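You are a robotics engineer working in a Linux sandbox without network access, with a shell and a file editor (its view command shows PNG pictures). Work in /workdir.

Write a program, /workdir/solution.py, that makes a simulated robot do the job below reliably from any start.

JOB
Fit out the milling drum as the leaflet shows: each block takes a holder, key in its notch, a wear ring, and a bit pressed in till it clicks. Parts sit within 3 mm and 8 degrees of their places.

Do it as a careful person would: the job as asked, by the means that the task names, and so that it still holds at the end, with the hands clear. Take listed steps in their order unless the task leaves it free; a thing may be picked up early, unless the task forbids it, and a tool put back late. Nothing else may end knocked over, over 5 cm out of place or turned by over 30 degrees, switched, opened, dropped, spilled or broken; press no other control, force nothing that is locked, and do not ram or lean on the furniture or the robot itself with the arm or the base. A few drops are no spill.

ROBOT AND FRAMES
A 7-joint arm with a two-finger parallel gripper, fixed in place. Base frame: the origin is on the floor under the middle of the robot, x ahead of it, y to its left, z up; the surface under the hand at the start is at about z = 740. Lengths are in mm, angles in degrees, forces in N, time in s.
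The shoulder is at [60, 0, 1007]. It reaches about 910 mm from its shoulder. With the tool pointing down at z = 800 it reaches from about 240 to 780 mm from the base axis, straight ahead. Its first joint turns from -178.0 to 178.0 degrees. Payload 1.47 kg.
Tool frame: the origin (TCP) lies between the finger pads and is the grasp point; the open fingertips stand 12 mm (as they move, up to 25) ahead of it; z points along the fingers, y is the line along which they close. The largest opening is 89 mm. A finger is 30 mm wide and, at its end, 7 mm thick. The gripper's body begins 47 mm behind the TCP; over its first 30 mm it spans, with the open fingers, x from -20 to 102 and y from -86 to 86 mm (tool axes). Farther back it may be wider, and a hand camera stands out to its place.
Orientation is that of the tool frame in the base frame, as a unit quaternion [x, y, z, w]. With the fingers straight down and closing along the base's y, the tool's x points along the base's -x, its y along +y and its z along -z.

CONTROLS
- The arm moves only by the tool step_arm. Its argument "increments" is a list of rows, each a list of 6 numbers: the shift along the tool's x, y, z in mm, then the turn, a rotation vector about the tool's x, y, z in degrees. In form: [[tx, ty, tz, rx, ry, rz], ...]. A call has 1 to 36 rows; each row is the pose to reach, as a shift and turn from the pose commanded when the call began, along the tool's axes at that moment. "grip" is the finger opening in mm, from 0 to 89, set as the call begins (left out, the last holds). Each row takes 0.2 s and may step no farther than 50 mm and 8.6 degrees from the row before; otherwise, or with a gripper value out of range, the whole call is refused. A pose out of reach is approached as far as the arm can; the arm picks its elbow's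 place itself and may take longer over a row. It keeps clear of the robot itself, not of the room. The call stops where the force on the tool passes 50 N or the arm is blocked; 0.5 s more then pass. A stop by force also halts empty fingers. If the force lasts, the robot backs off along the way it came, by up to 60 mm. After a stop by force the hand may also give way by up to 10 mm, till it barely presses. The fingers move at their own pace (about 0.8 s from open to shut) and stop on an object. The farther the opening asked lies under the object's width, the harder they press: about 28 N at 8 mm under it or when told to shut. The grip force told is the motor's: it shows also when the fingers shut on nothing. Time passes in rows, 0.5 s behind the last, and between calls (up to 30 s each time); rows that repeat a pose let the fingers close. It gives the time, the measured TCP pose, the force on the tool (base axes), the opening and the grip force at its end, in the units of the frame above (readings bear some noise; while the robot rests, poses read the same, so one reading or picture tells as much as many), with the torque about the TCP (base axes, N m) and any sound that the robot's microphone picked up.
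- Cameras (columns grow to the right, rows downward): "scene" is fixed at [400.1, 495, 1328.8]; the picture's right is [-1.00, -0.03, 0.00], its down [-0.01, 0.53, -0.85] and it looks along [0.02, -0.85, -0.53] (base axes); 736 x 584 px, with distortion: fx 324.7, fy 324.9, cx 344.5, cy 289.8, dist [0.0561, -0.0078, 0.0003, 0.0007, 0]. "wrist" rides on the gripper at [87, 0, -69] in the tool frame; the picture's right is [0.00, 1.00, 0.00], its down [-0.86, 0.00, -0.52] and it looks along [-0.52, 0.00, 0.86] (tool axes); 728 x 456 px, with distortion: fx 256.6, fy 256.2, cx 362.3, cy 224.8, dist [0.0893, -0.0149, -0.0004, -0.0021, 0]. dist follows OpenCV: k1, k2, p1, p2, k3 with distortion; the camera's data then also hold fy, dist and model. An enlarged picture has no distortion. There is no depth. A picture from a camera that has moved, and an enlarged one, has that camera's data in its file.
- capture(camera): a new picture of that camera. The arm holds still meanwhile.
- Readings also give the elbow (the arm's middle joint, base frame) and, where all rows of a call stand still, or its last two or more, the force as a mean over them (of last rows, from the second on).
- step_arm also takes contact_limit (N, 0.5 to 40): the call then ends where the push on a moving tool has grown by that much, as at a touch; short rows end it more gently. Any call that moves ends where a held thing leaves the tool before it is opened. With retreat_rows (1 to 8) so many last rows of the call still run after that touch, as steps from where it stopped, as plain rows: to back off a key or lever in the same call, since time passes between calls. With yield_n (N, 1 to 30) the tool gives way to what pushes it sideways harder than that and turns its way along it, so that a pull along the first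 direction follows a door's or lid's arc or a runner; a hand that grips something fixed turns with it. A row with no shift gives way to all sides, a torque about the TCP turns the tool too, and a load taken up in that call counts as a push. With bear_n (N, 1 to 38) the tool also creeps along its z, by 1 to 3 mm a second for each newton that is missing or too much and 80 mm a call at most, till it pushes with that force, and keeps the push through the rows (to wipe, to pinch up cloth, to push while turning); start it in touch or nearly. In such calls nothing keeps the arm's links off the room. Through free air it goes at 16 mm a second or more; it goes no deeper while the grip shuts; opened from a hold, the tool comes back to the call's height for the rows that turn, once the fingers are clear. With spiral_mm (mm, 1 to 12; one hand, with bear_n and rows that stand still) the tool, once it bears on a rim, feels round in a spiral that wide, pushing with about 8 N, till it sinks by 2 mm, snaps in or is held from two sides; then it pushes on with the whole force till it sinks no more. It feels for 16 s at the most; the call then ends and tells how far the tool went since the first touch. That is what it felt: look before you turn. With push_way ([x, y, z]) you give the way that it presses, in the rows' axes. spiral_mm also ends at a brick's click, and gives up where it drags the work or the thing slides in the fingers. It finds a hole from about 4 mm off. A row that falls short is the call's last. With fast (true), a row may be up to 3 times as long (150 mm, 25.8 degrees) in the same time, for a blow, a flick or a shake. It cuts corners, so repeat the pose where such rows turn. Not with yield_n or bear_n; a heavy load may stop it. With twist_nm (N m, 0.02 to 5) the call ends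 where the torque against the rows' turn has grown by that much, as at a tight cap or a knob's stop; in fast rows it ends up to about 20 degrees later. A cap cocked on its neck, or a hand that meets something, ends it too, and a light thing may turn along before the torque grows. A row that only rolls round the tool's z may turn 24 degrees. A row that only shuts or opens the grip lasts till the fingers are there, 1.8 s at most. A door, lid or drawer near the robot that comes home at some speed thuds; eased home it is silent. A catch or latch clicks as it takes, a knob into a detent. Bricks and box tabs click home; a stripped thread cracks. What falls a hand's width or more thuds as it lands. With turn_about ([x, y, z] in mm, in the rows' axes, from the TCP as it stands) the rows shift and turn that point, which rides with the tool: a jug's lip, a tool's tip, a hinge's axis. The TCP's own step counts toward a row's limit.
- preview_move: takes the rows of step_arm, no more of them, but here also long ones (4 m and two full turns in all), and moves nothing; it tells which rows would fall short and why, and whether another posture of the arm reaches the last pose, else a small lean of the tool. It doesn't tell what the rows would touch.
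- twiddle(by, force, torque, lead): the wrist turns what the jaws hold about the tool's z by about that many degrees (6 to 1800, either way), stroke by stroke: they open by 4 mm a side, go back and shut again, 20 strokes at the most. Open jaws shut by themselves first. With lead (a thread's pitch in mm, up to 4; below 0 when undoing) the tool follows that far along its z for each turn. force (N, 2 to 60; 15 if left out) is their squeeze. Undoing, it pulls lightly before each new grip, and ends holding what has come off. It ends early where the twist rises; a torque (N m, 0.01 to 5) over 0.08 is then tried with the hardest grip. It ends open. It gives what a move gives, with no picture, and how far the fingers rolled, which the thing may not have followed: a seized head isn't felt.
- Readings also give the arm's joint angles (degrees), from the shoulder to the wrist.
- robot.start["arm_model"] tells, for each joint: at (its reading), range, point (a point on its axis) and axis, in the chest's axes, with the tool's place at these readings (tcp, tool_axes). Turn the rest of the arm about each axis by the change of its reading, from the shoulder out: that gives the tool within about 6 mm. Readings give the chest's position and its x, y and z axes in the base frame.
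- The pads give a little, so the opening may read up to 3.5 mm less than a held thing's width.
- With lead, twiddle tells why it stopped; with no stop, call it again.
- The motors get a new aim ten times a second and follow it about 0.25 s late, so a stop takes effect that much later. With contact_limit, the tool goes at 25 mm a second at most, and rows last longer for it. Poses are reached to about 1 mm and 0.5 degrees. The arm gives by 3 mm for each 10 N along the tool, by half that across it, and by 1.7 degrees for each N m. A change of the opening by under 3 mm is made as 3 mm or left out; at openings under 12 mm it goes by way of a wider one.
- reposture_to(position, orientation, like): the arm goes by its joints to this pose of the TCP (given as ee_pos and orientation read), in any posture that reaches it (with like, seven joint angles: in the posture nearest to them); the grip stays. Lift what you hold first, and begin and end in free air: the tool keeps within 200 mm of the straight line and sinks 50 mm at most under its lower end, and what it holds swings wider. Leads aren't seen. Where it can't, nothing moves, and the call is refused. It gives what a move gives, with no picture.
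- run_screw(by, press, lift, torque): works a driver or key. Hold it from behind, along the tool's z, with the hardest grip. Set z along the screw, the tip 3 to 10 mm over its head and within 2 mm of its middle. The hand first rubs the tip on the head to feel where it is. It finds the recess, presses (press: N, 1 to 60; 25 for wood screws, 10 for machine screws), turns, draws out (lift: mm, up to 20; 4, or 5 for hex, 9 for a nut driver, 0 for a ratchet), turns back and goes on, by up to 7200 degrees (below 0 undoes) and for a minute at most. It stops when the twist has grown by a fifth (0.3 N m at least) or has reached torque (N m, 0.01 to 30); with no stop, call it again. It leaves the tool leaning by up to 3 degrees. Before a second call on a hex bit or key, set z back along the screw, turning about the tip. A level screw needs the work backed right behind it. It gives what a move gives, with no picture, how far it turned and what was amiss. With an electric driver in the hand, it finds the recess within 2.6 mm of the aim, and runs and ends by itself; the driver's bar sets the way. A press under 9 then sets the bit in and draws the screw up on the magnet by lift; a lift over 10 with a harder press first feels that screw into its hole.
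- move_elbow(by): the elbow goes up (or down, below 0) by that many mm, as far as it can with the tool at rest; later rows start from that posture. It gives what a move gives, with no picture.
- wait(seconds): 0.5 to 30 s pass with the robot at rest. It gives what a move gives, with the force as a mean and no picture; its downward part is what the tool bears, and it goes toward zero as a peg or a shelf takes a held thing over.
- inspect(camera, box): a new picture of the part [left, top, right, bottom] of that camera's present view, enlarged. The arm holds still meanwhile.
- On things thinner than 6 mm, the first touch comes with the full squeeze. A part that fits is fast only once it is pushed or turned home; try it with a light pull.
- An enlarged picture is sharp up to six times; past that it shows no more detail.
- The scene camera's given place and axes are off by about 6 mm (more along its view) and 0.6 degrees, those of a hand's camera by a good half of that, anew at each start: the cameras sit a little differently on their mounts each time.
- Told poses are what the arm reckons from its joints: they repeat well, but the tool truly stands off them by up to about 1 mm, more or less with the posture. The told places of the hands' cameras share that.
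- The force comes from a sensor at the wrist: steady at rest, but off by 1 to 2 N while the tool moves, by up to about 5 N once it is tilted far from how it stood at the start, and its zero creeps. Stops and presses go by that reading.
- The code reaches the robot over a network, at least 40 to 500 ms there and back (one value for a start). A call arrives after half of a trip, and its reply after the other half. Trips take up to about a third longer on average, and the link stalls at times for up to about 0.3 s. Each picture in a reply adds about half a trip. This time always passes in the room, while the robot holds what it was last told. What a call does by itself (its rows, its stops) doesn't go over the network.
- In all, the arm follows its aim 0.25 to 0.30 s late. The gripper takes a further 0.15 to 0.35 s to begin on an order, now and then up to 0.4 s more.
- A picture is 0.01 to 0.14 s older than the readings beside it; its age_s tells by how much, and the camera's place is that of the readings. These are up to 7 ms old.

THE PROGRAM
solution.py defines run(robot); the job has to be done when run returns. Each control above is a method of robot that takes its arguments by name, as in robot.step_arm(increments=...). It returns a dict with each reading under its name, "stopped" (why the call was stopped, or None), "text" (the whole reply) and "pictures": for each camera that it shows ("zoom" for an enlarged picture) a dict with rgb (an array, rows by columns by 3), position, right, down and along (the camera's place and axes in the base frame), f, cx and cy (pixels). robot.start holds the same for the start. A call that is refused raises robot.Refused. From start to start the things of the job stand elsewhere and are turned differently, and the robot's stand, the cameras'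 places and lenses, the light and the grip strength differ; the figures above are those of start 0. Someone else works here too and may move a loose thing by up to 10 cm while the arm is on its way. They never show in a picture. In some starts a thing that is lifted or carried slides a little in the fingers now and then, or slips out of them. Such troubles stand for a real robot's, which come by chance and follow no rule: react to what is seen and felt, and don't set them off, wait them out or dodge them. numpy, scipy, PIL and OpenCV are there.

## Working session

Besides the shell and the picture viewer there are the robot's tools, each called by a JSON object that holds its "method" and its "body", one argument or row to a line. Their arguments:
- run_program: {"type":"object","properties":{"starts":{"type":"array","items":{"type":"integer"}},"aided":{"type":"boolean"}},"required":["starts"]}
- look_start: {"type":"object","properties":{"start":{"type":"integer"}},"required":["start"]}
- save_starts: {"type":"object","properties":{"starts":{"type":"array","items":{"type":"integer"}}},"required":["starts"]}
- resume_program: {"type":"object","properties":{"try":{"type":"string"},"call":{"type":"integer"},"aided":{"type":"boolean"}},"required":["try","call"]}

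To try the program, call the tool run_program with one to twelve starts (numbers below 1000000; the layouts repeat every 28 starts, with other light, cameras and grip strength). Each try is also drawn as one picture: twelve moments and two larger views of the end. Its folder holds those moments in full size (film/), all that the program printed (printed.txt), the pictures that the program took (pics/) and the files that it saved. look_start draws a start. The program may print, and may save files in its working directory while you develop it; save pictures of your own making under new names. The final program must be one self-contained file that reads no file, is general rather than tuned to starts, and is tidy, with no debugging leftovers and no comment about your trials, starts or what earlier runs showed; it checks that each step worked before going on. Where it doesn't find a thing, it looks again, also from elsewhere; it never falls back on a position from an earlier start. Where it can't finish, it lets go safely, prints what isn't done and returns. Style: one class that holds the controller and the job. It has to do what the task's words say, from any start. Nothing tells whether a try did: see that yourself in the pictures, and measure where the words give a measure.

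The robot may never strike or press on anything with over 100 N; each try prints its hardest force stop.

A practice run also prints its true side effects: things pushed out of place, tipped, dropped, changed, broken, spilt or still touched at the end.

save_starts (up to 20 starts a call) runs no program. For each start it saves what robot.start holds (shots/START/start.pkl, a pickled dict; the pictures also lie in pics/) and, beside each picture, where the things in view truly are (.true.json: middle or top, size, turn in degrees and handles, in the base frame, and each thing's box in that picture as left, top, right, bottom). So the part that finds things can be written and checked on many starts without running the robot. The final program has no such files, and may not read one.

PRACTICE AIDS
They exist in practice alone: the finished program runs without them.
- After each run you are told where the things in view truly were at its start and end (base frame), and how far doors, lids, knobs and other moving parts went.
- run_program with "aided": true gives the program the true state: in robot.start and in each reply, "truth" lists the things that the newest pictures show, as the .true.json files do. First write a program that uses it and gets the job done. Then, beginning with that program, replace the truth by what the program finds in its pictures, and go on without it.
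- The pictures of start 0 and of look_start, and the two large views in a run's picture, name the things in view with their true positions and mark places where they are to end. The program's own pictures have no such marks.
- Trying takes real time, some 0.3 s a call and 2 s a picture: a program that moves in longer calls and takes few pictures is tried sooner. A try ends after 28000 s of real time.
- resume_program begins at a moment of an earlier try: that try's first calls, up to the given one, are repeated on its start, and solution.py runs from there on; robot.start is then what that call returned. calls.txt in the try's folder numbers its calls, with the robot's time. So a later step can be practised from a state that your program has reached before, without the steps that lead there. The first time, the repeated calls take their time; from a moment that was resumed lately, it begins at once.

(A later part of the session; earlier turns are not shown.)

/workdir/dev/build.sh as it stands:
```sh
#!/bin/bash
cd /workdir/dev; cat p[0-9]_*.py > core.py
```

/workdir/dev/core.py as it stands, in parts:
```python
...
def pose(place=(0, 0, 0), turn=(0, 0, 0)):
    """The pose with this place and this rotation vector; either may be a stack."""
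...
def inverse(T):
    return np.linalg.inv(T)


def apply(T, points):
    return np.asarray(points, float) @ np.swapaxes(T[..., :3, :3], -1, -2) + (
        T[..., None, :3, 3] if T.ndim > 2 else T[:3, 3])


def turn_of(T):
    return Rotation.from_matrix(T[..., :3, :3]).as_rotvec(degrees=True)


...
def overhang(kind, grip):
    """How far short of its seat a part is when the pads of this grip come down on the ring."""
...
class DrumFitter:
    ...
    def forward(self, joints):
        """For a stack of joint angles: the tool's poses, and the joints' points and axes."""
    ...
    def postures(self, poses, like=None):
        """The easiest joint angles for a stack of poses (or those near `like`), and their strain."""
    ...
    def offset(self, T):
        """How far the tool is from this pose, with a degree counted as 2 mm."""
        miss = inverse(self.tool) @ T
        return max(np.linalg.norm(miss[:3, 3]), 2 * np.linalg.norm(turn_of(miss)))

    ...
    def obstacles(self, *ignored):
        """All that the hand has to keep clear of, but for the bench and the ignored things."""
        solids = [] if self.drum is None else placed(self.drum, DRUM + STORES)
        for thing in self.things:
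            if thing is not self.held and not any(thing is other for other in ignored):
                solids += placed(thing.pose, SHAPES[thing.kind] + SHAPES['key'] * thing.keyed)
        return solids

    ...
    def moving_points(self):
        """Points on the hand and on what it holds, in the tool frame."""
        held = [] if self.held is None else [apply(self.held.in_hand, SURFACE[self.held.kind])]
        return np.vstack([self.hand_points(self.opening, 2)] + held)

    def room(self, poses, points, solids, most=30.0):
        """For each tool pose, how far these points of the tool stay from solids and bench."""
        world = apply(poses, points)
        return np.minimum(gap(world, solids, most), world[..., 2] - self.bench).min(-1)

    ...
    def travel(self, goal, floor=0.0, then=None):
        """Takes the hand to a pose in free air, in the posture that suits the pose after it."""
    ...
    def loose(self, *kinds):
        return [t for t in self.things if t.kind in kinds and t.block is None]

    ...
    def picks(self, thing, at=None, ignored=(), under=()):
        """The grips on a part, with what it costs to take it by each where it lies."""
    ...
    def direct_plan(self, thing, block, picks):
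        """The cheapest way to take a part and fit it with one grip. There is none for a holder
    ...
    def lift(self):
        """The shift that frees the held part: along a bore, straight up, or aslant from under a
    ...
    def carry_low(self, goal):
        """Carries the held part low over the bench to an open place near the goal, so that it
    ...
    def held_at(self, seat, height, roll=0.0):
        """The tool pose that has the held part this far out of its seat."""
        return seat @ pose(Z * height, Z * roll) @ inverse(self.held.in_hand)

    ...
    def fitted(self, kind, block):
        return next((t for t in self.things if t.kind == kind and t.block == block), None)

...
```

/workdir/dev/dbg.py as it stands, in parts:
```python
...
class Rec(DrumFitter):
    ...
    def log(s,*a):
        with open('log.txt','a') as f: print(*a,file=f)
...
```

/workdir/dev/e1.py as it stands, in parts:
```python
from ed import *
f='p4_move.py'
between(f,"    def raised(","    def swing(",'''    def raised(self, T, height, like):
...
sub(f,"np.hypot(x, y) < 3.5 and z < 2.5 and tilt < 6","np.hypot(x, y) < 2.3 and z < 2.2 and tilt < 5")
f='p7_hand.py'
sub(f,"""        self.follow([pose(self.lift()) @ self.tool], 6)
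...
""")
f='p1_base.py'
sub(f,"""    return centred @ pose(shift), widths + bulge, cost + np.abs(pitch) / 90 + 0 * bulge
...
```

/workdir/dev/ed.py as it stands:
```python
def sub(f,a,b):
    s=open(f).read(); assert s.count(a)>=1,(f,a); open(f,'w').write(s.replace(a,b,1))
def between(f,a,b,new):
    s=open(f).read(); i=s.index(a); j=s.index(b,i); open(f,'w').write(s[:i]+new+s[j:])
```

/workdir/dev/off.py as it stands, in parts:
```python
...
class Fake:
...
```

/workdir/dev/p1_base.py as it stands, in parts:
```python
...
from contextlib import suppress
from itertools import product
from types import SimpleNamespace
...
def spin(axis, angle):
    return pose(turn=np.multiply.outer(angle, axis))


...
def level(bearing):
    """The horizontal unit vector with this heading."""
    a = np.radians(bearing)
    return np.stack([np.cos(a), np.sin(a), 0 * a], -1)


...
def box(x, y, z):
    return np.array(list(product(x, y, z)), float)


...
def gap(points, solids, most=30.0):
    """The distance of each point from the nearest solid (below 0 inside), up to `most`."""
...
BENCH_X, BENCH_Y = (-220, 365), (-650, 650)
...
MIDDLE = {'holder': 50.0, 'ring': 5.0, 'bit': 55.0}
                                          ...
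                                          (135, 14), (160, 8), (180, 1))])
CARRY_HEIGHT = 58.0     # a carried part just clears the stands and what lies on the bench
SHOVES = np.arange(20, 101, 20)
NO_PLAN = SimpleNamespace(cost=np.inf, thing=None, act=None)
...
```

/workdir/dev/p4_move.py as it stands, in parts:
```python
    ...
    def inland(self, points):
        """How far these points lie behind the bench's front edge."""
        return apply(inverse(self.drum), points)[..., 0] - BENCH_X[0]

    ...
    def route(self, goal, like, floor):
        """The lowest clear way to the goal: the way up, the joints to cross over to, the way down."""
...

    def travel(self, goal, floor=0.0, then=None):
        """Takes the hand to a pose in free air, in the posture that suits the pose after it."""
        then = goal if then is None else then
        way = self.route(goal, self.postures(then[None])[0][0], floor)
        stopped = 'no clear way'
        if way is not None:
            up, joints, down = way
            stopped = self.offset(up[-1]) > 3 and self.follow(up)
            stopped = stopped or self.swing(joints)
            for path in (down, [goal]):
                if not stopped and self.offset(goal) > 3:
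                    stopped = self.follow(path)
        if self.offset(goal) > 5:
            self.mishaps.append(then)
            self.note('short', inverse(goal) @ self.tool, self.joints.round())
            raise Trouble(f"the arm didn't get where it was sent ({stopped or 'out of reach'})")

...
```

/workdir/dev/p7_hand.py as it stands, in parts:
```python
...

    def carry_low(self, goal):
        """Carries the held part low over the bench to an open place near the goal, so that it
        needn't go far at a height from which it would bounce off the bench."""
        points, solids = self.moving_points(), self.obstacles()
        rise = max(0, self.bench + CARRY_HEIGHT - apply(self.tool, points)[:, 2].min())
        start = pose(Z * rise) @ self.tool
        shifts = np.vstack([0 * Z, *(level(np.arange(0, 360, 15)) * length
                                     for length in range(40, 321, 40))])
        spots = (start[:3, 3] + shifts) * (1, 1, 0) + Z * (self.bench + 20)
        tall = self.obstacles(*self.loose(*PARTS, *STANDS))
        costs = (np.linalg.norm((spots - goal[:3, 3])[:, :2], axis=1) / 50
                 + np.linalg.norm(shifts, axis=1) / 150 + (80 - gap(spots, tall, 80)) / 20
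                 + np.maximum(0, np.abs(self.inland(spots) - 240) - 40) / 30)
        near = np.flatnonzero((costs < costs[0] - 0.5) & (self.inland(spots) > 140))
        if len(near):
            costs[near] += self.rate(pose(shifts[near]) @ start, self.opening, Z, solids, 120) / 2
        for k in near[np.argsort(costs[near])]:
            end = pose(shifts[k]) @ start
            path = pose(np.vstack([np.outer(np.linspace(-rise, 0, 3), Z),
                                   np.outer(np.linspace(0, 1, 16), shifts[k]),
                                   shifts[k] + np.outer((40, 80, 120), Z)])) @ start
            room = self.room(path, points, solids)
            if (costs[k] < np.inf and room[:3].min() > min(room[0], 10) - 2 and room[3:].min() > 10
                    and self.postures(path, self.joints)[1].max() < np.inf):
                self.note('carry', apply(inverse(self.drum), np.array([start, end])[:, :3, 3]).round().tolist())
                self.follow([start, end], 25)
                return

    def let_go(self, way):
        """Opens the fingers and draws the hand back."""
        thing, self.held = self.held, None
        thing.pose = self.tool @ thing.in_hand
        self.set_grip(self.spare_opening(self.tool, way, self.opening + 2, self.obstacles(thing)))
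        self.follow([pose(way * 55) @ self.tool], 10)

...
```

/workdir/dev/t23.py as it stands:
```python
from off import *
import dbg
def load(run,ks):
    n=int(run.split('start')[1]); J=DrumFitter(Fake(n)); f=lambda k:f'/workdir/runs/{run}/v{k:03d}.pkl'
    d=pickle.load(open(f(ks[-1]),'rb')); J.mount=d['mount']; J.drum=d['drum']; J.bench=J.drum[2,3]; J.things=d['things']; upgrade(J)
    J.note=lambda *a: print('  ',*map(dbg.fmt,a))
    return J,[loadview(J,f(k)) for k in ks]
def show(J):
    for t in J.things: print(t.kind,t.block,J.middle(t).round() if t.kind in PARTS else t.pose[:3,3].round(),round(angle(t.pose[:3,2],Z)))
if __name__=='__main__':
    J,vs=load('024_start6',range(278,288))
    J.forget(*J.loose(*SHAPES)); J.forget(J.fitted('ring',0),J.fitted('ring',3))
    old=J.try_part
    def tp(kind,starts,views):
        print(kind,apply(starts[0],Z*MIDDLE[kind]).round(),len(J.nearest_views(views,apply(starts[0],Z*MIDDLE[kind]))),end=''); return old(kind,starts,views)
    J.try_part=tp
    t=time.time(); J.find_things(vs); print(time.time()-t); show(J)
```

```bash
cd /workdir/dev; cat > t63.py <<'E'
"""t63.py RUN..: offline carries; time that the held part spends high"""
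from t23 import *
import re,os,pickle
def cases(run):
    f=f'/workdir/dev/cache/carry_{run}.pkl'
    if os.path.exists(f): return pickle.load(open(f,'rb'))
    out=[]
    for l in open(f'/workdir/runs/{run}/log.txt'):
        if ' plan fit ' in l:
            v=int(re.search(r' v(\d+)\]',l)[1])
            if not os.path.exists(f'/workdir/runs/{run}/v{v+1:03d}.pkl'): continue
            J,_=load(run,[v+1]); kind=l.split()[4]
            at=np.array([float(x) for x in re.findall(r'-?\d+\.?\d*',l.split(' at ')[1])[:3]])
            thing=min(J.loose(kind),key=lambda t:np.linalg.norm(t.pose[:3,3]-at)); block=next(b for b in range(4) if not J.fitted(kind,b))
            plan=J.direct_plan(thing,block,J.picks(thing))
            if plan.cost<np.inf: out.append((J.things,J.drum,J.mount,plan,block))
    pickle.dump(out,open(f,'wb')); return out
class Sim(DrumFitter):
    def note(s,*a): s.notes.append(a)
    def go(s,T,dt):
        s.tool=T; s.track.append((dt,*apply(inverse(s.drum),apply(T@s.held.in_hand,Z*MIDDLE[s.held.kind])),s.room(T[None],s.pts,s.sol)[0]))
    def follow(s,poses,pace=45,**k):
        last=s.tool
        for T in poses:
            shift,turn=T[:3,3]-last[:3,3],turn_of(inverse(last)@T)
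            n=int(max(np.linalg.norm(shift)/pace,np.linalg.norm(turn)/7.5))+1
            for t in np.arange(1,n+1)/n:
                P=pose(shift*t)@last@pose(turn=turn*t); q,c=s.postures(P[None],s.joints); s.joints=q[0]; s.go(P,0.2)
                if c[0]==np.inf: s.notes.append(('UNREACH',))
            last=T
        s.go(s.tool,0.7)
    def swing(s,joints):
        count=int((np.abs(joints-s.joints)/[50,35,50,50,70,60,120]).max())+1; dt=np.abs(joints-s.joints).max()/50+0.3*count
        for T in s.forward(np.linspace(s.joints,joints,13)[1:])[0]: s.go(T,dt/12)
        s.joints=joints; s.go(s.tool,0.7*count)
if __name__=='__main__':
  tot=[]
  for run in sys.argv[2:]:
    for things,drum,mount,plan,block in cases(run):
        J=Sim(Fake(int(run.split('start')[1]))); J.things,J.drum,J.mount,J.bench=things,drum,mount,drum[2,3]; J.notes=[]; J.track=[]; thing=plan.thing
        J.tool=thing.pose@plan.grip; J.joints=J.postures(J.tool[None])[0][0]; J.opening=plan.width; thing.in_hand=inverse(plan.grip); J.held=thing
        J.pts,J.sol=J.moving_points(),J.obstacles()
        J.tool=pose(J.lift())@J.tool; J.joints=J.postures(J.tool[None],J.joints)[0][0]; p0=apply(inverse(drum),J.tool[:3,3]); T0=J.tool
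        t0=time.time(); hover=J.held_at(plan.goal,TRAVEL[thing.kind]+16); then=J.held_at(plan.goal,overhang(thing.kind,plan.grip))
        try:
            if hasattr(J,'stage'): J.stage(hover,then)
            else: J.carry_low(plan.goal)
            J.travel(hover,then=then)
        except Trouble as e: print('TROUBLE',e)
        k=np.array(J.track); hi=k[k[:,3]>135]; w=k[:,0]*np.clip((k[:,3]-90)/130,0,2)
        tot.append((k[:,0].sum(),hi[:,0].sum(),w.sum(),k[:,3].max()-k[-1,3],time.time()-t0))
        if sys.argv[1]=='v': print(thing.kind,block,p0.round(),'turn %.0f all %.1f high %.1f risk %.1f top %.0f end %.0f minx %.0f room %.0f cpu %.1f'%(np.linalg.norm(turn_of(inverse(T0)@hover)),*tot[-1][:3],k[:,3].max(),k[-1,3],hi[:,1].min() if len(hi) else 0,k[2:,4].min(),tot[-1][4]),[n[0] for n in J.notes])
  print(len(tot),'all, high, risk, overshoot, cpu:',np.mean(tot,0))
E
time python3 t63.py v 039_start114 039_start110 039_start113
```

```text
holder 0 [127. 145. 100.] turn 152 all 10.4 high 7.3 risk 6.3 top 203 end 172 minx 46 room 11 cpu 0.6 ['carry']
holder 1 [-99. 224. 145.] turn 84 all 7.4 high 5.5 risk 6.4 top 253 end 182 minx 4 room 16 cpu 0.6 ['carry']
holder 2 [ 89. 266.  99.] turn 169 all 9.0 high 7.5 risk 8.0 top 247 end 189 minx -36 room 16 cpu 0.6 ['carry']
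holder 3 [114. 354.  96.] turn 54 all 6.6 high 4.5 risk 5.2 top 259 end 191 minx -78 room 16 cpu 0.7 ['carry']
ring 0 [  61. -266.   56.] turn 76 all 4.8 high 4.4 risk 3.1 top 187 end 174 minx 45 room 18 cpu 0.5 []
ring 1 [ -84. -379.   58.] turn 63 all 6.4 high 4.1 risk 3.6 top 217 end 185 minx 3 room 17 cpu 0.7 ['carry']
ring 2 [ -38. -425.   59.] turn 65 all 8.1 high 5.4 risk 5.0 top 227 end 192 minx -38 room 15 cpu 0.7 ['carry']
ring 3 [-122. -109.   55.] turn 56 all 5.3 high 4.9 risk 5.0 top 245 end 194 minx -129 room 17 cpu 1.1 []
bit 0 [ -67. -246.   64.] turn 95 all 8.4 high 6.3 risk 6.8 top 262 end 222 minx -27 room 12 cpu 0.7 ['carry']
bit 1 [   7. -270.   67.] turn 71 all 6.3 high 5.9 risk 8.6 top 306 end 231 minx -44 room 12 cpu 0.7 []
bit 2 [ 197. -311.   63.] turn 120 all 8.0 high 5.3 risk 7.8 top 317 end 236 minx -61 room 12 cpu 1.0 ['carry']
bit 3 [ -19. -358.   66.] turn 95 all 8.6 high 6.5 risk 9.8 top 321 end 235 minx -108 room 12 cpu 1.0 ['carry']
holder 0 [-86. 241.  99.] turn 167 all 9.1 high 7.2 risk 7.0 top 230 end 172 minx -19 room 16 cpu 0.7 ['carry']
holder 1 [-34. 446. 100.] turn 68 all 8.2 high 5.7 risk 5.8 top 230 end 182 minx 5 room 16 cpu 0.7 ['carry']
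holder 1 [-85. 432. 100.] turn 81 all 8.5 high 6.0 risk 6.0 top 229 end 182 minx -5 room 16 cpu 0.6 ['carry']
holder 2 [-100.  220.   63.] turn 157 all 8.3 high 7.9 risk 7.8 top 233 end 189 minx -92 room 16 cpu 1.0 []
holder 3 [-86. 532.  68.] turn 69 all 10.2 high 6.9 risk 8.6 top 290 end 191 minx -78 room 16 cpu 0.9 ['carry']
ring 0 [-137. -132.   56.] turn 120 all 7.2 high 6.8 risk 4.8 top 185 end 174 minx -101 room 18 cpu 1.0 []
ring 1 [ -73. -330.   56.] turn 106 all 8.9 high 6.8 risk 6.2 top 221 end 185 minx -4 room 18 cpu 0.6 ['carry']
ring 2 [   1. -466.   59.] turn 52 all 9.2 high 6.5 risk 6.1 top 228 end 192 minx -38 room 18 cpu 0.7 ['carry']
ring 3 [   9. -235.  102.] turn 109 all 7.5 high 6.0 risk 6.2 top 245 end 194 minx -80 room 18 cpu 0.7 ['carry']
bit 0 [ -70. -417.   61.] turn 101 all 9.7 high 7.0 risk 7.5 top 264 end 222 minx -25 room 12 cpu 0.8 ['carry']
bit 1 [-66. 529.  59.] turn 76 all 9.5 high 6.2 risk 7.9 top 287 end 231 minx -15 room 12 cpu 1.0 ['carry']
bit 2 [ -86. -292.   63.] turn 88 all 8.2 high 6.1 risk 9.0 top 318 end 236 minx -62 room 12 cpu 0.9 ['carry']
holder 0 [118. 130.  99.] turn 117 all 8.2 high 5.5 risk 4.7 top 203 end 172 minx 46 room 13 cpu 0.6 ['carry']
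holder 0 [-116.   66.  144.] turn 57 all 4.4 high 4.4 risk 4.3 top 246 end 172 minx -116 room 16 cpu 0.7 []
holder 1 [117. 226.  99.] turn 152 all 8.8 high 6.9 risk 7.2 top 239 end 182 minx 5 room 16 cpu 0.6 ['carry']
holder 2 [ -1. 362.  99.] turn 116 all 8.4 high 6.5 risk 6.8 top 246 end 189 minx -36 room 16 cpu 0.6 ['carry']
holder 3 [141. 160.  69.] turn 107 all 7.9 high 5.2 risk 5.6 top 260 end 191 minx -78 room 16 cpu 0.9 ['carry']
holder 3 [-77. 325.  99.] turn 80 all 6.9 high 5.0 risk 5.0 top 233 end 191 minx -78 room 15 cpu 0.6 ['carry']
ring 0 [ 240. -217.   59.] turn 91 all 8.6 high 5.5 risk 4.0 top 186 end 174 minx 45 room 17 cpu 0.7 ['carry']
ring 0 [ 246. -208.   59.] turn 68 all 8.4 high 5.3 risk 3.8 top 184 end 174 minx 45 room 17 cpu 0.7 ['carry']
ring 1 [-125.   19.   55.] turn 165 all 8.1 high 7.5 risk 6.9 top 217 end 185 minx -161 room 18 cpu 1.2 []
ring 1 [-127.   19.   56.] turn 166 all 8.8 high 8.2 risk 7.6 top 217 end 185 minx -156 room 18 cpu 1.1 []
ring 2 [ -75. -361.   56.] turn 108 all 6.5 high 4.4 risk 3.8 top 217 end 192 minx -38 room 18 cpu 0.7 ['carry']
ring 3 [ -69. -270.   56.] turn 82 all 7.9 high 5.6 risk 6.1 top 248 end 194 minx -80 room 17 cpu 0.8 ['carry']
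bit 0 [ -70. -408.   62.] turn 91 all 9.0 high 6.3 risk 6.8 top 262 end 222 minx 5 room 14 cpu 0.9 ['carry']
bit 0 [   8. -380.   62.] turn 92 all 8.3 high 6.2 risk 6.8 top 261 end 222 minx 7 room 12 cpu 0.8 ['carry']
bit 1 [ -73. -413.   61.] turn 73 all 8.8 high 6.5 risk 7.7 top 260 end 231 minx -15 room 12 cpu 0.9 ['carry']
bit 1 [ -84. -333.   61.] turn 75 all 8.2 high 6.1 risk 9.1 top 319 end 231 minx -15 room 12 cpu 1.0 ['carry']
bit 2 [ -88. -331.   63.] turn 61 all 8.4 high 6.3 risk 9.6 top 317 end 236 minx -90 room 13 cpu 1.0 ['carry']
bit 2 [ -81. -341.   63.] turn 67 all 8.4 high 6.3 risk 8.6 top 287 end 236 minx -61 room 13 cpu 1.0 ['carry']
bit 3 [166. -82.  65.] turn 89 all 9.1 high 5.2 risk 5.9 top 268 end 235 minx -108 room 12 cpu 1.0 ['carry']
43 all, high, risk, overshoot, cpu: [ 8.06  6.03  6.49 49.02  0.79]
real	1m17.832s
user	1m48.481s
sys	0m1.065s
```

```bash
cd /workdir/dev; mkdir -p old039; cp p[0-9]_*.py old039/; python3 - <<'E'
from ed import *
sub('t63.py',"w=k[:,0]*np.clip((k[:,3]-90)/130,0,2)","w=k[:,0]*(k[:,3]/200)**2*np.clip(2.5-(k[:,1]+220)/130,1,None)")
sub('t63.py',"if hasattr(J,'stage'): J.stage(hover,then)","if hasattr(J,'carry'): J.carry(hover,then)")
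E
python3 t63.py q 039_start114 039_start110 039_start113
cat > e2.py <<'E'
from ed import *
between('p7_hand.py','    def carry_low(self, goal):','    def let_go(','''    def peril(self, places):
        """How apt a part is to bounce off the bench if it falls from these places."""
        near_edge = np.maximum(1, 2.5 - self.inland(places.reshape(-1, 3)) / 130)
        return ((places[..., 2] - self.bench) / 200) ** 2 * near_edge.reshape(places.shape[:-1])

    def footholds(self, goal, like):
        """Shifts of a pose to the lowest clear places about the drum, with the peril of taking
        the held part there and turning it."""
        points, in_hand = self.moving_points(), apply(self.held.in_hand, Z * MIDDLE[self.held.kind])
        now, part = apply(self.tool, in_hand), apply(goal, in_hand)
        spots = apply(self.drum, box(range(-160, 201, 40), range(-360, 361, 40), [0]))
        shifts = (spots - part) * (1, 1, 0)
        drops = self.bench + np.arange(35, 126, 30) - apply(goal, points)[:, 2].min()
        clear = self.room(pose(shifts[:, None] + np.outer(drops, Z)) @ goal, points,
                          self.obstacles()) > 22
        shifts[:, 2] = np.where(clear.any(1), drops[clear.argmax(1)], 0)
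        lines = np.linspace(now, part + shifts, 10, axis=1)
        under = np.linalg.norm((lines[:, :, None] - spots)[..., :2], axis=-1).argmin(-1)
        lines[..., 2] = part[2] + shifts[under[:, 2:], 2].max(1, keepdims=True)
        seconds = 2 + np.maximum(np.linalg.norm(part + shifts - now, axis=1) / 150,
                                 np.linalg.norm(turn_of(inverse(self.tool) @ goal)) / 50)
        costs = (seconds * self.peril(lines).mean(1)
                 + self.postures(pose(shifts) @ goal, like)[1] / 4)
        return shifts, np.where(clear.any(1), costs, np.inf)

    def climb(self, shift, goal, like):
        """The least perilous clear curve up to a pose from this shift of it, and its peril."""
        points, solids = self.moving_points(), self.obstacles()
        rise, aside, over = box((0.5, 1, 1.5), (0, 0.4), (0, 40, 80, 130)).T[..., None, None]
        t = np.linspace(0, 1, 15)[:, None]
        curves = ((1 - t) ** 3 * shift + 3 * (1 - t) ** 2 * t * (shift - rise * shift * Z)
                  + 3 * (1 - t) * t ** 2 * (aside * shift * (1, 1, 0) + over * Z))
        part = apply(goal @ self.held.in_hand, Z * MIDDLE[self.held.kind])
        seconds = np.linalg.norm(np.diff(curves, axis=1), axis=2) / CLIMB_SPEED
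        costs = (seconds * self.peril(part + curves[:, 1:])).sum(1)
        room = self.room(pose(curves) @ goal, points, solids)
        wanted = np.minimum(20, room[:, -1:] - 3 + 0.1 * np.linalg.norm(curves, axis=2))
        costs[(room < wanted).any(1)] = np.inf
        path = pose(curves[costs.argmin()]) @ goal
        return path, costs.min() + self.postures(path, like)[1].max() / 4

    def carry(self, goal, then):
        """Takes the held part up to a pose so that it is only briefly at a height from which it
        could bounce off the bench: the hand turns low down, and then climbs in one sweep."""
        like = self.postures(then[None])[0][0]
        shifts, costs = self.footholds(goal, like)
        guesses, ways = costs + np.linalg.norm(shifts, axis=1) / 200, []
        while len(ways) < 5 and guesses.min() < np.inf:
            k = guesses.argmin()
            path, cost = self.climb(shifts[k], goal, like)
            ways.append((costs[k] + cost, path))
            guesses[np.linalg.norm(shifts - shifts[k], axis=1) < 70] = np.inf
        for cost, path in sorted(ways, key=lambda way: way[0]):
            way = self.route(path[0], like, 0) if cost < np.inf else None
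            if way is not None and way[0][-1, 2, 3] < goal[2, 3]:
                self.note('carry', apply(inverse(self.drum), np.array([self.tool, way[0][-1], path[0]])[:, :3, 3]).round().tolist())
                self.go(way)
                self.follow(path[2::2], CLIMB_SPEED / 5)
                self.note('climbed', inverse(goal) @ self.tool, (self.joints - self.postures(goal[None], like)[0][0]).round().tolist())
                return

''')
between('p4_move.py','    def travel(self','        if self.offset(goal) > 5:','''    def go(self, way):
        """Takes the hand along a route; returns why it was stopped, or None."""
        up, joints, down = way
        stopped = self.offset(up[-1]) > 3 and self.follow(up)
        stopped = stopped or self.swing(joints)
        for path in (down, down[-1:]):
            if not stopped and self.offset(down[-1]) > 3:
                stopped = self.follow(path)
        return stopped

    def travel(self, goal, floor=0.0, then=None):
        """Takes the hand to a pose in free air, in the posture that suits the pose after it."""
        if self.offset(goal) < 4:
            return
        then = goal if then is None else then
        way = self.route(goal, self.postures(then[None])[0][0], floor)
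        stopped = 'no clear way' if way is None else self.go(way)
''')
sub('p1_base.py',"CARRY_HEIGHT = 58.0     # a carried part just clears the stands and what lies on the bench","CLIMB_SPEED = 200.0     # mm a second")
E
python3 e2.py; ./build.sh; time python3 t63.py v 039_start114 039_start110 039_start113
```

```text
43 all, high, risk, overshoot, cpu: [ 8.06  6.03  9.12 49.02  0.75]Traceback (most recent call last):
  File "/workdir/dev/t63.py", line 46, in <module>
    if hasattr(J,'carry'): J.carry(hover,then)
                           ~~~~~~~^^^^^^^^^^^^
  File "/workdir/dev/core.py", line 1901, in carry
    self.go(way)
    ~~~~~~~^^^^^
TypeError: Sim.go() missing 1 required positional argument: 'dt'

real	0m0.891s
user	0m1.023s
sys	0m0.052s
```

```bash
cd /workdir/dev; sed -i 's/s\.go(/s.put(/g; s/def go(s/def put(s/' t63.py; sed -i 's/\[n\[0\] for n in J.notes\])/[n[1] if n[0]=="carry" else n[0] for n in J.notes if n[0]!="climbed"])/' t63.py; time python3 t63.py v 039_start114 039_start110 039_start113 | sed 's/\.0,/,/g; s/\.0\]/]/g'
```

```text
holder 0 [127. 145. 100.] turn 152 all 7.1 high 2.3 risk 2.6 top 197 end 172 minx 46 room 16 cpu 0.4 [[[127, 145, 100], [127, 145, 100], [195, -80, 105]]]
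holder 1 [-99. 224. 145.] turn 84 all 6.6 high 3.5 risk 4.6 top 232 end 182 minx 5 room 16 cpu 0.5 [[[-99, 224, 145], [-52, 234, 145], [35, 322, 134]]]
holder 2 [ 89. 266.  99.] turn 169 all 9.8 high 2.3 risk 4.4 top 221 end 189 minx -36 room 16 cpu 0.5 [[[89, 266, 99], [89, 266, 129], [114, 80, 103]]]
holder 3 [114. 354.  96.] turn 54 all 5.0 high 2.7 risk 3.5 top 223 end 191 minx -78 room 16 cpu 0.4 [[[114, 354, 96], [114, 354, 96], [117, 156, 100]]]
ring 0 [  61. -266.   56.] turn 76 all 4.8 high 1.7 risk 1.7 top 184 end 174 minx 41 room 15 cpu 0.4 [[[61, -266, 56], [61, -266, 56], [34, -240, 96]]]
ring 1 [ -84. -379.   58.] turn 63 all 7.0 high 2.5 risk 3.1 top 194 end 185 minx 4 room 17 cpu 0.6 [[[-84, -379, 58], [-37, -385, 118], [30, -241, 98]]]
ring 2 [ -38. -425.   59.] turn 65 all 7.5 high 2.7 risk 3.5 top 201 end 192 minx -38 room 18 cpu 0.6 [[[-38, -425, 59], [-38, -425, 119], [-13, -322, 99]]]
ring 3 [-122. -109.   55.] turn 56 all 6.6 high 4.1 risk 5.3 top 205 end 194 minx -80 room 14 cpu 4.4 [[[-122, -109, 55], [-122, -109, 145], [-87, -34, 163]]]
bit 0 [ -67. -246.   64.] turn 95 all 8.5 high 4.6 risk 5.3 top 222 end 222 minx -76 room 12 cpu 0.7 [[[-67, -246, 64], [-30, -261, 154], [-81, -253, 122]]]
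bit 1 [   7. -270.   67.] turn 71 all 6.6 high 5.4 risk 7.6 top 286 end 231 minx -15 room 11 cpu 0.5 [[[7, -270, 67], [7, -270, 67], [16, -266, 211]]]
bit 2 [ 197. -311.   63.] turn 120 all 9.3 high 5.1 risk 8.3 top 247 end 236 minx -79 room 12 cpu 0.9 [[[197, -311, 63], [197, -311, 153], [-72, -277, 101]]]
bit 3 [ -19. -358.   66.] turn 95 all 8.8 high 4.3 risk 10.8 top 300 end 235 minx -108 room 12 cpu 0.8 [[[-19, -358, 66], [-19, -358, 126], [11, -317, 128]]]
holder 0 [-86. 241.  99.] turn 167 all 7.2 high 7.0 risk 8.7 top 232 end 172 minx -70 room 16 cpu 2.8 []
holder 1 [-34. 446. 100.] turn 68 all 7.3 high 5.8 risk 4.1 top 210 end 182 minx -34 room 16 cpu 0.8 [[[-34, 446, 100], [-34, 446, 160], [113, 80, 134]]]
holder 1 [-85. 432. 100.] turn 81 all 8.0 high 6.5 risk 4.4 top 207 end 182 minx -38 room 16 cpu 0.8 [[[-85, 432, 100], [-38, 438, 160], [153, 80, 104]]]
holder 2 [-100.  220.   63.] turn 157 all 10.5 high 3.1 risk 6.1 top 222 end 189 minx -78 room 16 cpu 0.7 [[[-100, 220, 63], [-82, 290, 93], [-83, 328, 136]]]
holder 3 [-86. 532.  68.] turn 69 all 8.8 high 6.3 risk 6.3 top 217 end 191 minx -78 room 16 cpu 0.9 [[[-86, 532, 68], [-40, 544, 188], [1, 269, 131]]]
ring 0 [-137. -132.   56.] turn 120 all 6.9 high 3.7 risk 4.2 top 174 end 174 minx -32 room 16 cpu 1.1 [[[-137, -132, 56], [-147, -155, 146], [-2, -193, 157]]]
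ring 1 [ -73. -330.   56.] turn 106 all 8.2 high 2.5 risk 3.2 top 185 end 185 minx -63 room 17 cpu 0.7 [[[-73, -330, 56], [-42, -356, 116], [-88, -240, 68]]]
ring 2 [   1. -466.   59.] turn 52 all 8.7 high 2.7 risk 3.8 top 201 end 192 minx -38 room 18 cpu 0.7 [[[1, -466, 59], [1, -466, 119], [-11, -236, 103]]]
ring 3 [   9. -235.  102.] turn 109 all 10.1 high 2.9 risk 5.4 top 203 end 194 minx -80 room 18 cpu 0.7 [[[9, -235, 102], [9, -235, 132], [-46, -238, 104]]]
bit 0 [ -70. -417.   61.] turn 101 all 9.0 high 7.7 risk 8.0 top 229 end 222 minx -61 room 12 cpu 1.0 [[[-70, -417, 61], [-53, -400, 211], [30, -208, 148]]]
bit 1 [-66. 529.  59.] turn 76 all 10.1 high 7.3 risk 8.5 top 264 end 231 minx -45 room 12 cpu 1.0 [[[-66, 529, 59], [-49, 511, 179], [-39, 247, 132]]]
bit 2 [ -86. -292.   63.] turn 88 all 6.9 high 5.1 risk 7.6 top 283 end 236 minx -61 room 12 cpu 0.9 [[[-86, -292, 63], [-39, -296, 153], [-35, -312, 160]]]
holder 0 [118. 130.  99.] turn 117 all 7.2 high 5.9 risk 3.8 top 188 end 172 minx 46 room 16 cpu 0.7 [[[118, 130, 99], [118, 130, 159], [195, -120, 135]]]
holder 0 [-116.   66.  144.] turn 57 all 4.4 high 4.4 risk 6.0 top 246 end 172 minx -116 room 16 cpu 3.2 []
holder 1 [117. 226.  99.] turn 152 all 8.2 high 2.9 risk 3.8 top 228 end 182 minx 5 room 16 cpu 0.5 [[[117, 226, 99], [117, 226, 99], [116, 240, 104]]]
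holder 2 [ -1. 362.  99.] turn 116 all 7.7 high 6.0 risk 4.4 top 221 end 189 minx -36 room 16 cpu 0.7 [[[-1, 362, 99], [-1, 362, 159], [114, 81, 103]]]
holder 3 [141. 160.  69.] turn 107 all 6.8 high 2.5 risk 3.5 top 223 end 191 minx -78 room 16 cpu 0.7 [[[141, 160, 69], [141, 160, 99], [121, 107, 101]]]
holder 3 [-77. 325.  99.] turn 80 all 6.6 high 1.9 risk 4.0 top 206 end 191 minx -80 room 16 cpu 0.7 [[[-77, 325, 99], [-49, 353, 129], [-88, 239, 100]]]
ring 0 [ 240. -217.   59.] turn 91 all 7.0 high 1.7 risk 2.1 top 184 end 174 minx 41 room 18 cpu 0.6 [[[240, -217, 59], [240, -217, 89], [33, -242, 97]]]
ring 0 [ 246. -208.   59.] turn 68 all 6.8 high 1.7 risk 2.0 top 184 end 174 minx 45 room 18 cpu 0.6 [[[246, -208, 59], [246, -208, 89], [74, -243, 99]]]
ring 1 [-125.   19.   55.] turn 165 all 8.3 high 4.1 risk 5.3 top 185 end 185 minx -46 room 17 cpu 1.0 [[[-125, 19, 55], [-147, -14, 145], [-48, -160, 157]]]
ring 1 [-127.   19.   56.] turn 166 all 10.0 high 9.4 risk 8.0 top 185 end 185 minx -148 room 17 cpu 1.1 [[[-127, 19, 56], [-148, -13, 176], [-48, -160, 157]]]
ring 2 [ -75. -361.   56.] turn 108 all 10.4 high 4.0 risk 4.6 top 200 end 192 minx -63 room 18 cpu 0.6 [[[-75, -361, 56], [-42, -383, 56], [-90, -280, 68]], 'UNREACH', 'UNREACH', 'UNREACH', 'UNREACH', 'UNREACH', 'UNREACH']
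ring 3 [ -69. -270.   56.] turn 82 all 9.2 high 3.7 risk 5.4 top 219 end 194 minx -80 room 17 cpu 0.8 [[[-69, -270, 56], [-32, -285, 116], [109, -280, 98]]]
bit 0 [ -70. -408.   62.] turn 91 all 8.0 high 4.6 risk 4.9 top 232 end 222 minx -56 room 14 cpu 0.8 [[[-70, -408, 62], [-55, -388, 152], [-40, -253, 119]]]
bit 0 [   8. -380.   62.] turn 92 all 8.2 high 4.4 risk 5.0 top 222 end 222 minx -101 room 12 cpu 0.7 [[[8, -380, 62], [8, -380, 152], [-118, -253, 115]]]
bit 1 [ -73. -413.   61.] turn 73 all 9.0 high 5.2 risk 5.6 top 240 end 231 minx -40 room 12 cpu 0.9 [[[-73, -413, 61], [-41, -438, 151], [-32, -242, 100]]]
bit 1 [ -84. -333.   61.] turn 75 all 9.8 high 6.0 risk 7.6 top 257 end 231 minx -43 room 12 cpu 0.9 [[[-84, -333, 61], [-49, -354, 151], [-36, -311, 129]]]
bit 2 [ -88. -331.   63.] turn 61 all 10.2 high 6.0 risk 8.7 top 276 end 236 minx -61 room 13 cpu 0.9 [[[-88, -331, 63], [-41, -329, 153], [-32, -319, 101]]]
bit 2 [ -81. -341.   63.] turn 67 all 9.9 high 6.0 risk 8.7 top 276 end 236 minx -61 room 13 cpu 1.0 [[[-81, -341, 63], [-47, -361, 153], [-32, -320, 101]]]
bit 3 [166. -82.  65.] turn 89 all 5.9 high 5.5 risk 13.0 top 300 end 235 minx -123 room 12 cpu 4.4 []
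43 all, high, risk, overshoot, cpu: [ 7.97  4.36  5.52 24.34  1.01]
real	0m46.603s
user	1m1.973s
sys	0m1.108s
```

```bash
cd /workdir/dev; cp old039/p4_move.py old039/p1_base.py .; cat > e2.py <<'E'
from ed import *
between('p7_hand.py','    def peril(self','    def let_go(','''    def peril(self, tools):
        """How apt the held part is to bounce off the bench if it falls with the tool there."""
        places = (tools @ self.held.in_hand @ pose(Z * MIDDLE[self.held.kind]))[..., :3, 3]
        return (((places[..., 2] - self.bench) / 200) ** 2
                * np.maximum(1, 2.5 - self.inland(places) / 130))

    def crossings(self, goal, like):
        """Level swings, low over the bench, that turn the hand about the upright as the goal
        needs it: the pose to rise to first, the joints at the end, and the peril. Best first."""
        points, solids = self.moving_points(), self.obstacles()
        turn = goal[:3, :3] @ self.tool[:3, :3].T
        yaw = np.degrees(np.arctan2(turn[1, 0] - turn[0, 1], turn[0, 0] + turn[1, 1]))
        least = max(0, self.bench + CARRY_HEIGHT - apply(self.tool, points)[:, 2].min())
        bearing, length, rise = box(range(0, 360, 20), range(1, 362, 40), least + np.r_[0, 35, 70]).T
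        starts = pose(np.outer(rise, Z)) @ self.tool
        ends = pose(level(bearing) * length[:, None]) @ starts
        ends[:, :3, :3] = spin(Z, yaw)[:3, :3] @ self.tool[:3, :3]
        first, (last, strain) = self.postures(starts, self.joints)[0], self.postures(ends, like)
        costs = ((1.5 + np.abs(last - first).max(1) / 50) * (self.peril(starts) + self.peril(ends)) / 2
                 + length / 800 + strain / 4)
        guesses = costs + (np.linalg.norm((goal - ends)[:, :3, 3], axis=1) / CLIMB_SPEED
                           * (self.peril(ends) + 2 * self.peril(goal)) / 3)
        guesses[self.room(ends, points[::4], solids) < 15] = np.inf
        guesses[gap(np.linspace(starts, ends, 9)[..., :3, 3], solids).min(0) < 20] = np.inf
        for k in np.argsort(guesses)[:150]:
            if guesses[k] < np.inf:
                up = self.room(np.linspace(self.tool, starts[k], 4), points, solids)
                over = self.room(self.forward(np.linspace(first[k], last[k], 16))[0], points, solids)
                if up.min() > min(up[0], 10) - 2 and over.min() > 12:
                    guesses[np.linalg.norm((ends - ends[k])[:, :3, 3], axis=1) < 65] = np.inf
                    yield starts[k], last[k], costs[k]

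    def climb(self, joints, goal):
        """The least perilous clear curve from this posture up to a pose, and its peril."""
        points, solids = self.moving_points(), self.obstacles()
        start = self.forward(joints[None])[0][0]
        shift, turn = (start - goal)[:3, 3], turn_of(inverse(goal) @ start)
        rise, aside, over = box((0.5, 1, 1.5), (0, 0.4), (0, 40, 80, 130)).T[..., None, None]
        t = np.linspace(0, 1, 15)[:, None]
        curves = ((1 - t) ** 3 * shift + 3 * (1 - t) ** 2 * t * (shift - rise * shift * Z)
                  + 3 * (1 - t) * t ** 2 * (aside * shift * (1, 1, 0) + over * Z))
        paths = pose(curves) @ goal @ pose(turn=(1 - t) * turn)
        seconds = np.linalg.norm(np.diff(curves, axis=1), axis=2) / CLIMB_SPEED
        costs = (seconds * self.peril(paths[:, 1:])).sum(1)
        room = self.room(paths, points, solids)
        wanted = np.minimum(20, room[:, -1:] - 3 + 0.1 * np.linalg.norm(curves, axis=2))
        costs[(room < np.minimum(wanted, room[:, :1] + 30 * t.T)).any(1)] = np.inf
        path = paths[costs.argmin()]
        return path, costs.min() + self.postures(path, joints)[1].max() / 4

    def carry(self, goal, then):
        """Takes the held part up to a pose so that it is only briefly at a height from which it
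        could bounce off the bench: it goes low as far as it can, and then climbs in one sweep."""
        least, best = np.inf, None
        for start, joints, cost in islice(self.crossings(goal, self.postures(then[None])[0][0]), 5):
            path, more = self.climb(joints, goal)
            if cost + more < least:
                least, best = cost + more, (start, joints, path)
        if best is not None:
            start, joints, path = best
            self.note('carry', apply(inverse(self.drum), np.array([self.tool, start, path[0]])[:, :3, 3]).round().tolist())
            if not (self.offset(start) > 3 and self.follow([start]) or self.swing(joints)):
                self.follow(path[2::2], CLIMB_SPEED / 5)
            self.note('climbed', inverse(goal) @ self.tool, (self.joints - self.postures(goal[None], joints)[0][0]).round().tolist())

''')
sub('p4_move.py','''        then = goal if then is None else then
''','''        if self.offset(goal) < 4:
            return
        then = goal if then is None else then
''')
sub('p4_move.py',"return apply(inverse(self.drum), points)[..., 0] - BENCH_X[0]","return (points - self.drum[:3, 3]) @ self.drum[:3, 0] - BENCH_X[0]")
sub('p1_base.py',"SHOVES =","CLIMB_SPEED = 200.0     # mm a second\nSHOVES =")
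sub('p1_base.py',"import product","import islice, product")
E
python3 e2.py; ./build.sh; time python3 t63.py v 039_start114 039_start110 039_start113 | sed 's/\.0,/,/g; s/\.0\]/]/g'
```

```text
holder 0 [127. 145. 100.] turn 152 all 7.7 high 1.9 risk 3.2 top 199 end 172 minx 46 room 16 cpu 0.5 [[[127, 145, 100], [127, 145, 127], [161, -53, 127]]]
holder 1 [-99. 224. 145.] turn 84 all 6.5 high 2.9 risk 4.3 top 220 end 182 minx 5 room 16 cpu 0.5 [[[-99, 224, 145], [-99, 224, 145], [90, 154, 145]]]
holder 2 [ 89. 266.  99.] turn 169 all 7.8 high 2.3 risk 3.8 top 221 end 189 minx -36 room 16 cpu 0.5 [[[89, 266, 99], [89, 266, 127], [130, 28, 127]]]
holder 3 [114. 354.  96.] turn 54 all 4.8 high 2.1 risk 3.3 top 214 end 191 minx -78 room 15 cpu 0.5 [[[114, 354, 96], [114, 354, 124], [-9, 251, 124]]]
ring 0 [  61. -266.   56.] turn 76 all 5.7 high 1.9 risk 1.9 top 183 end 174 minx 45 room 16 cpu 0.5 [[[61, -266, 56], [61, -266, 84], [54, -225, 84]]]
ring 1 [ -84. -379.   58.] turn 63 all 5.1 high 2.1 risk 2.1 top 194 end 185 minx 2 room 17 cpu 0.6 [[[-84, -379, 58], [-84, -379, 86], [-3, -240, 86]]]
ring 2 [ -38. -425.   59.] turn 65 all 6.2 high 2.7 risk 2.9 top 200 end 192 minx -38 room 16 cpu 0.6 [[[-38, -425, 59], [-38, -425, 87], [-23, -346, 87]]]
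ring 3 [-122. -109.   55.] turn 56 all 5.2 high 2.1 risk 5.2 top 194 end 194 minx -163 room 18 cpu 0.8 [[[-122, -109, 55], [-122, -109, 153], [-162, 128, 153]]]
bit 0 [ -67. -246.   64.] turn 95 all 6.1 high 3.1 risk 4.1 top 232 end 222 minx 14 room 12 cpu 0.6 [[[-67, -246, 64], [-67, -246, 90], [9, -219, 90]]]
bit 1 [   7. -270.   67.] turn 71 all 6.1 high 3.5 risk 5.3 top 232 end 231 minx -58 room 12 cpu 0.8 [[[7, -270, 67], [7, -270, 130], [-55, -218, 130]]]
bit 2 [ 197. -311.   63.] turn 120 all 7.1 high 2.9 risk 5.0 top 255 end 236 minx -61 room 12 cpu 0.8 [[[197, -311, 63], [197, -311, 91], [136, 44, 91]]]
bit 3 [ -19. -358.   66.] turn 95 all 7.6 high 4.1 risk 8.2 top 277 end 235 minx -108 room 12 cpu 0.9 [[[-19, -358, 66], [-19, -358, 93], [135, -230, 93]]]
holder 0 [-86. 241.  99.] turn 167 all 9.3 high 2.9 risk 4.4 top 199 end 172 minx 46 room 16 cpu 0.6 [[[-86, 241, 99], [-86, 242, 127], [204, 105, 127]]]
holder 1 [-34. 446. 100.] turn 68 all 6.9 high 2.9 risk 3.9 top 230 end 182 minx 5 room 16 cpu 0.6 [[[-34, 446, 100], [-34, 446, 127], [101, 154, 127]]]
holder 1 [-85. 432. 100.] turn 81 all 7.3 high 3.1 risk 4.4 top 230 end 182 minx 5 room 16 cpu 0.9 [[[-85, 432, 100], [-85, 432, 127], [113, 233, 127]]]
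holder 2 [-100.  220.   63.] turn 157 all 10.8 high 3.3 risk 7.3 top 222 end 189 minx -102 room 12 cpu 1.1 [[[-100, 220, 63], [-100, 220, 126], [-124, 187, 126]]]
holder 3 [-86. 532.  68.] turn 69 all 6.0 high 3.3 risk 4.3 top 214 end 191 minx -78 room 16 cpu 0.7 [[[-86, 532, 68], [-86, 532, 95], [49, 241, 95]]]
ring 0 [-137. -132.   56.] turn 120 all 7.2 high 6.8 risk 6.0 top 185 end 174 minx -101 room 18 cpu 1.8 []
ring 1 [ -73. -330.   56.] turn 106 all 7.0 high 2.1 risk 2.5 top 194 end 185 minx -28 room 18 cpu 0.6 [[[-73, -330, 56], [-73, -330, 84], [-50, -297, 84]]]
ring 2 [   1. -466.   59.] turn 52 all 6.5 high 2.7 risk 2.9 top 200 end 192 minx -38 room 18 cpu 0.7 [[[1, -466, 59], [1, -466, 87], [-19, -226, 87]]]
ring 3 [   9. -235.  102.] turn 109 all 6.4 high 3.1 risk 4.1 top 208 end 194 minx -80 room 18 cpu 0.6 [[[9, -235, 102], [9, -235, 102], [9, -234, 102]]]
bit 0 [ -70. -417.   61.] turn 101 all 5.7 high 2.9 risk 3.6 top 228 end 222 minx 31 room 12 cpu 0.7 [[[-70, -417, 61], [-70, -417, 89], [46, -253, 89]]]
bit 1 [-66. 529.  59.] turn 76 all 6.3 high 3.1 risk 4.2 top 238 end 231 minx -15 room 12 cpu 0.7 [[[-66, 529, 59], [-66, 529, 87], [188, 272, 87]]]
bit 2 [ -86. -292.   63.] turn 88 all 7.7 high 3.3 risk 6.0 top 262 end 236 minx -61 room 12 cpu 0.7 [[[-86, -292, 63], [-86, -292, 91], [108, -240, 91]]]
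holder 0 [118. 130.  99.] turn 117 all 5.9 high 2.1 risk 2.8 top 205 end 172 minx 46 room 13 cpu 0.5 [[[118, 130, 99], [118, 130, 127], [138, -111, 127]]]
holder 0 [-116.   66.  144.] turn 57 all 4.6 high 4.6 risk 3.7 top 172 end 172 minx -116 room 16 cpu 0.6 [[[-116, 66, 144], [-116, 66, 179], [-32, -117, 179]]]
holder 1 [117. 226.  99.] turn 152 all 8.7 high 2.9 risk 4.4 top 231 end 182 minx 5 room 14 cpu 0.6 [[[117, 226, 99], [117, 226, 127], [96, 148, 127]]]
holder 2 [ -1. 362.  99.] turn 116 all 5.9 high 2.3 risk 3.2 top 221 end 189 minx -36 room 14 cpu 0.7 [[[-1, 362, 99], [-1, 362, 127], [100, 144, 127]]]
holder 3 [141. 160.  69.] turn 107 all 9.4 high 3.1 risk 4.4 top 221 end 191 minx -78 room 16 cpu 0.7 [[[141, 160, 69], [141, 160, 97], [117, 126, 97]]]
holder 3 [-77. 325.  99.] turn 80 all 5.5 high 1.9 risk 3.6 top 216 end 191 minx -78 room 16 cpu 0.6 [[[-77, 325, 99], [-77, 325, 127], [-20, 267, 127]]]
ring 0 [ 240. -217.   59.] turn 91 all 6.2 high 1.9 risk 2.0 top 182 end 174 minx 45 room 15 cpu 0.7 [[[240, -217, 59], [240, -217, 87], [119, -206, 87]]]
ring 0 [ 246. -208.   59.] turn 68 all 5.5 high 1.7 risk 1.7 top 184 end 174 minx 45 room 17 cpu 0.5 [[[246, -208, 59], [246, -208, 87], [91, -249, 87]]]
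ring 1 [-125.   19.   55.] turn 165 all 8.1 high 7.5 risk 11.4 top 217 end 185 minx -161 room 18 cpu 2.0 []
ring 1 [-127.   19.   56.] turn 166 all 8.8 high 8.2 risk 12.3 top 217 end 185 minx -156 room 18 cpu 1.7 []
ring 2 [ -75. -361.   56.] turn 108 all 7.1 high 2.7 risk 3.1 top 200 end 192 minx -38 room 18 cpu 0.5 [[[-75, -361, 56], [-75, -361, 84], [-29, -295, 84]]]
ring 3 [ -69. -270.   56.] turn 82 all 7.1 high 2.9 risk 4.0 top 201 end 194 minx -80 room 17 cpu 0.6 [[[-69, -270, 56], [-69, -270, 84], [-40, -299, 84]]]
bit 0 [ -70. -408.   62.] turn 91 all 5.8 high 2.9 risk 3.6 top 228 end 222 minx 31 room 14 cpu 0.8 [[[-70, -408, 62], [-70, -408, 90], [46, -243, 90]]]
bit 0 [   8. -380.   62.] turn 92 all 5.9 high 2.9 risk 3.6 top 229 end 222 minx 31 room 12 cpu 0.8 [[[8, -380, 62], [8, -380, 90], [51, -224, 90]]]
bit 1 [ -73. -413.   61.] turn 73 all 6.0 high 3.1 risk 4.6 top 238 end 231 minx -80 room 12 cpu 0.7 [[[-73, -413, 61], [-73, -413, 89], [-101, -384, 89]]]
bit 1 [ -84. -333.   61.] turn 75 all 5.6 high 2.9 risk 4.1 top 238 end 231 minx -51 room 12 cpu 0.7 [[[-84, -333, 61], [-84, -333, 89], [-60, -300, 89]]]
bit 2 [ -88. -331.   63.] turn 61 all 6.4 high 3.3 risk 5.2 top 248 end 236 minx -61 room 13 cpu 1.0 [[[-88, -331, 63], [-88, -331, 91], [175, -147, 91]]]
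bit 2 [ -81. -341.   63.] turn 67 all 6.8 high 3.3 risk 5.6 top 265 end 236 minx -61 room 13 cpu 0.9 [[[-81, -341, 63], [-81, -341, 91], [150, -180, 91]]]
bit 3 [166. -82.  65.] turn 89 all 7.1 high 2.9 risk 5.8 top 254 end 235 minx -108 room 12 cpu 0.9 [[[166, -82, 65], [166, -82, 93], [152, 78, 93]]]
43 all, high, risk, overshoot, cpu: [ 6.72  3.12  4.47 19.29  0.76]
real	0m37.233s
user	0m46.160s
sys	0m1.417s
```

```bash
cd /workdir/dev; cat > t64.py <<'E'
from t63 import *
np.set_printoptions(suppress=True,precision=1,linewidth=170)
run='039_start113'
for things,drum,mount,plan,block in cases(run):
    thing=plan.thing
    if thing.kind!='ring' or block!=1: continue
    J=Sim(Fake(113)); J.things,J.drum,J.mount,J.bench=things,drum,mount,drum[2,3]; J.notes=[]; J.track=[]
    J.tool=thing.pose@plan.grip; J.joints=J.postures(J.tool[None])[0][0]; J.opening=plan.width; thing.in_hand=inverse(plan.grip); J.held=thing
    J.tool=pose(J.lift())@J.tool; J.joints=J.postures(J.tool[None],J.joints)[0][0]
    hover=J.held_at(plan.goal,22); like=J.postures(hover[None])[0][0]
    print(J.joints,like,(inverse(drum)@J.tool)[:3],(inverse(drum)@hover)[:3],sep='\n')
    poses,w,c=J.picks(thing); print(c.round(1)[np.isfinite(c.min(1))])
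    break
E
python3 t64.py
```

```text
[  61.5    2.8    0.   146.     0.7   30.9 -164.1]
[ 51.2  -6.4   0.4 135.6  -4.9  28.9  -4.8]
[[  -1.     0.     0.  -124.9]
 [   0.     1.     0.    18.7]
 [  -0.     0.    -1.    55.5]]
[[  0.9   0.2   0.4  -3.5]
 [  0.3  -1.   -0.  -40. ]
 [  0.4   0.1  -0.9 203.9]]
[[ inf  inf  inf  4.1  inf  inf  inf  inf  inf  inf  inf  inf  inf  inf  5.6  inf  inf  inf  inf  inf  inf  inf  inf  inf]
 [ inf  inf  inf  inf  inf  inf  inf  inf  inf  inf  inf  inf  inf  7.5  2.8  6.2  4.6  8.5  inf  inf  inf  inf  inf  inf]
 [ inf  inf  6.1  3.5  8.1  inf  inf  inf  inf  inf  inf  inf  inf  inf  inf  inf  inf  inf  inf  inf  inf  inf  inf  inf]
 [ inf  7.5  3.3  4.2  5.7  9.6  inf  inf  inf  inf  inf  inf  inf  inf  inf  inf  inf  inf  inf  inf  inf  inf  inf  inf]
 [ inf  inf  inf  inf  inf  inf  inf  inf  inf  inf  inf  8.7  6.9  7.7 11.7 13.2  inf  inf 12.3 12.4  inf  inf  inf  inf]
 [ inf  inf  inf  inf  inf  inf  inf  inf  inf  inf  inf  inf  6.4  6.1  7.3 10.3  inf 12.1  9.1  inf  inf  inf  inf  inf]
 [ inf  inf  inf  inf  inf  inf  inf  inf  inf  inf  inf  inf  inf  4.4  5.1  7.1  8.8  8.7  inf  inf  inf  inf  inf  inf]
 [ inf  inf  inf  inf  inf  inf  inf  inf  inf  inf  inf  inf  inf  inf  3.7  6.2  6.   inf  inf  inf  inf  inf  inf  inf]
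 [ inf  inf  inf  inf  inf  inf  inf  inf  inf  inf  inf  inf  inf  5.2  4.   4.7  5.   6.5  inf  inf  inf  inf  inf  inf]
 [ inf  inf  inf  2.1  inf  inf  inf  inf  inf  inf  inf  inf  inf  inf  inf  inf  inf  inf  inf  inf  inf  inf  inf  inf]
 [ inf  inf  inf  6.9  inf  inf  inf  inf  inf  inf  inf  inf  inf  inf  2.9  inf  inf  inf  inf  inf  inf  inf  inf  inf]
 [ inf  inf  2.8  2.7  5.1  inf  inf  inf  inf  inf  inf  inf  inf  inf  inf  inf  inf  inf  inf  inf  inf  inf  inf  inf]
 [ inf  inf  3.7  4.7  6.1  inf  inf  inf  inf  inf  inf  inf  inf  inf  inf  inf  inf  inf  inf  inf  inf  inf  inf  inf]
 [ inf  5.2  4.1  5.3  6.5  inf  inf  inf  inf  inf  inf  inf  inf  inf  inf  inf  inf  inf  inf  inf  inf  inf  inf  inf]
 [ inf  4.3  4.9  7.1 11.4  8.8  inf  inf  inf  inf  inf  inf  inf  inf  inf  inf  inf  inf  inf  inf  inf  inf  inf  inf]]
```

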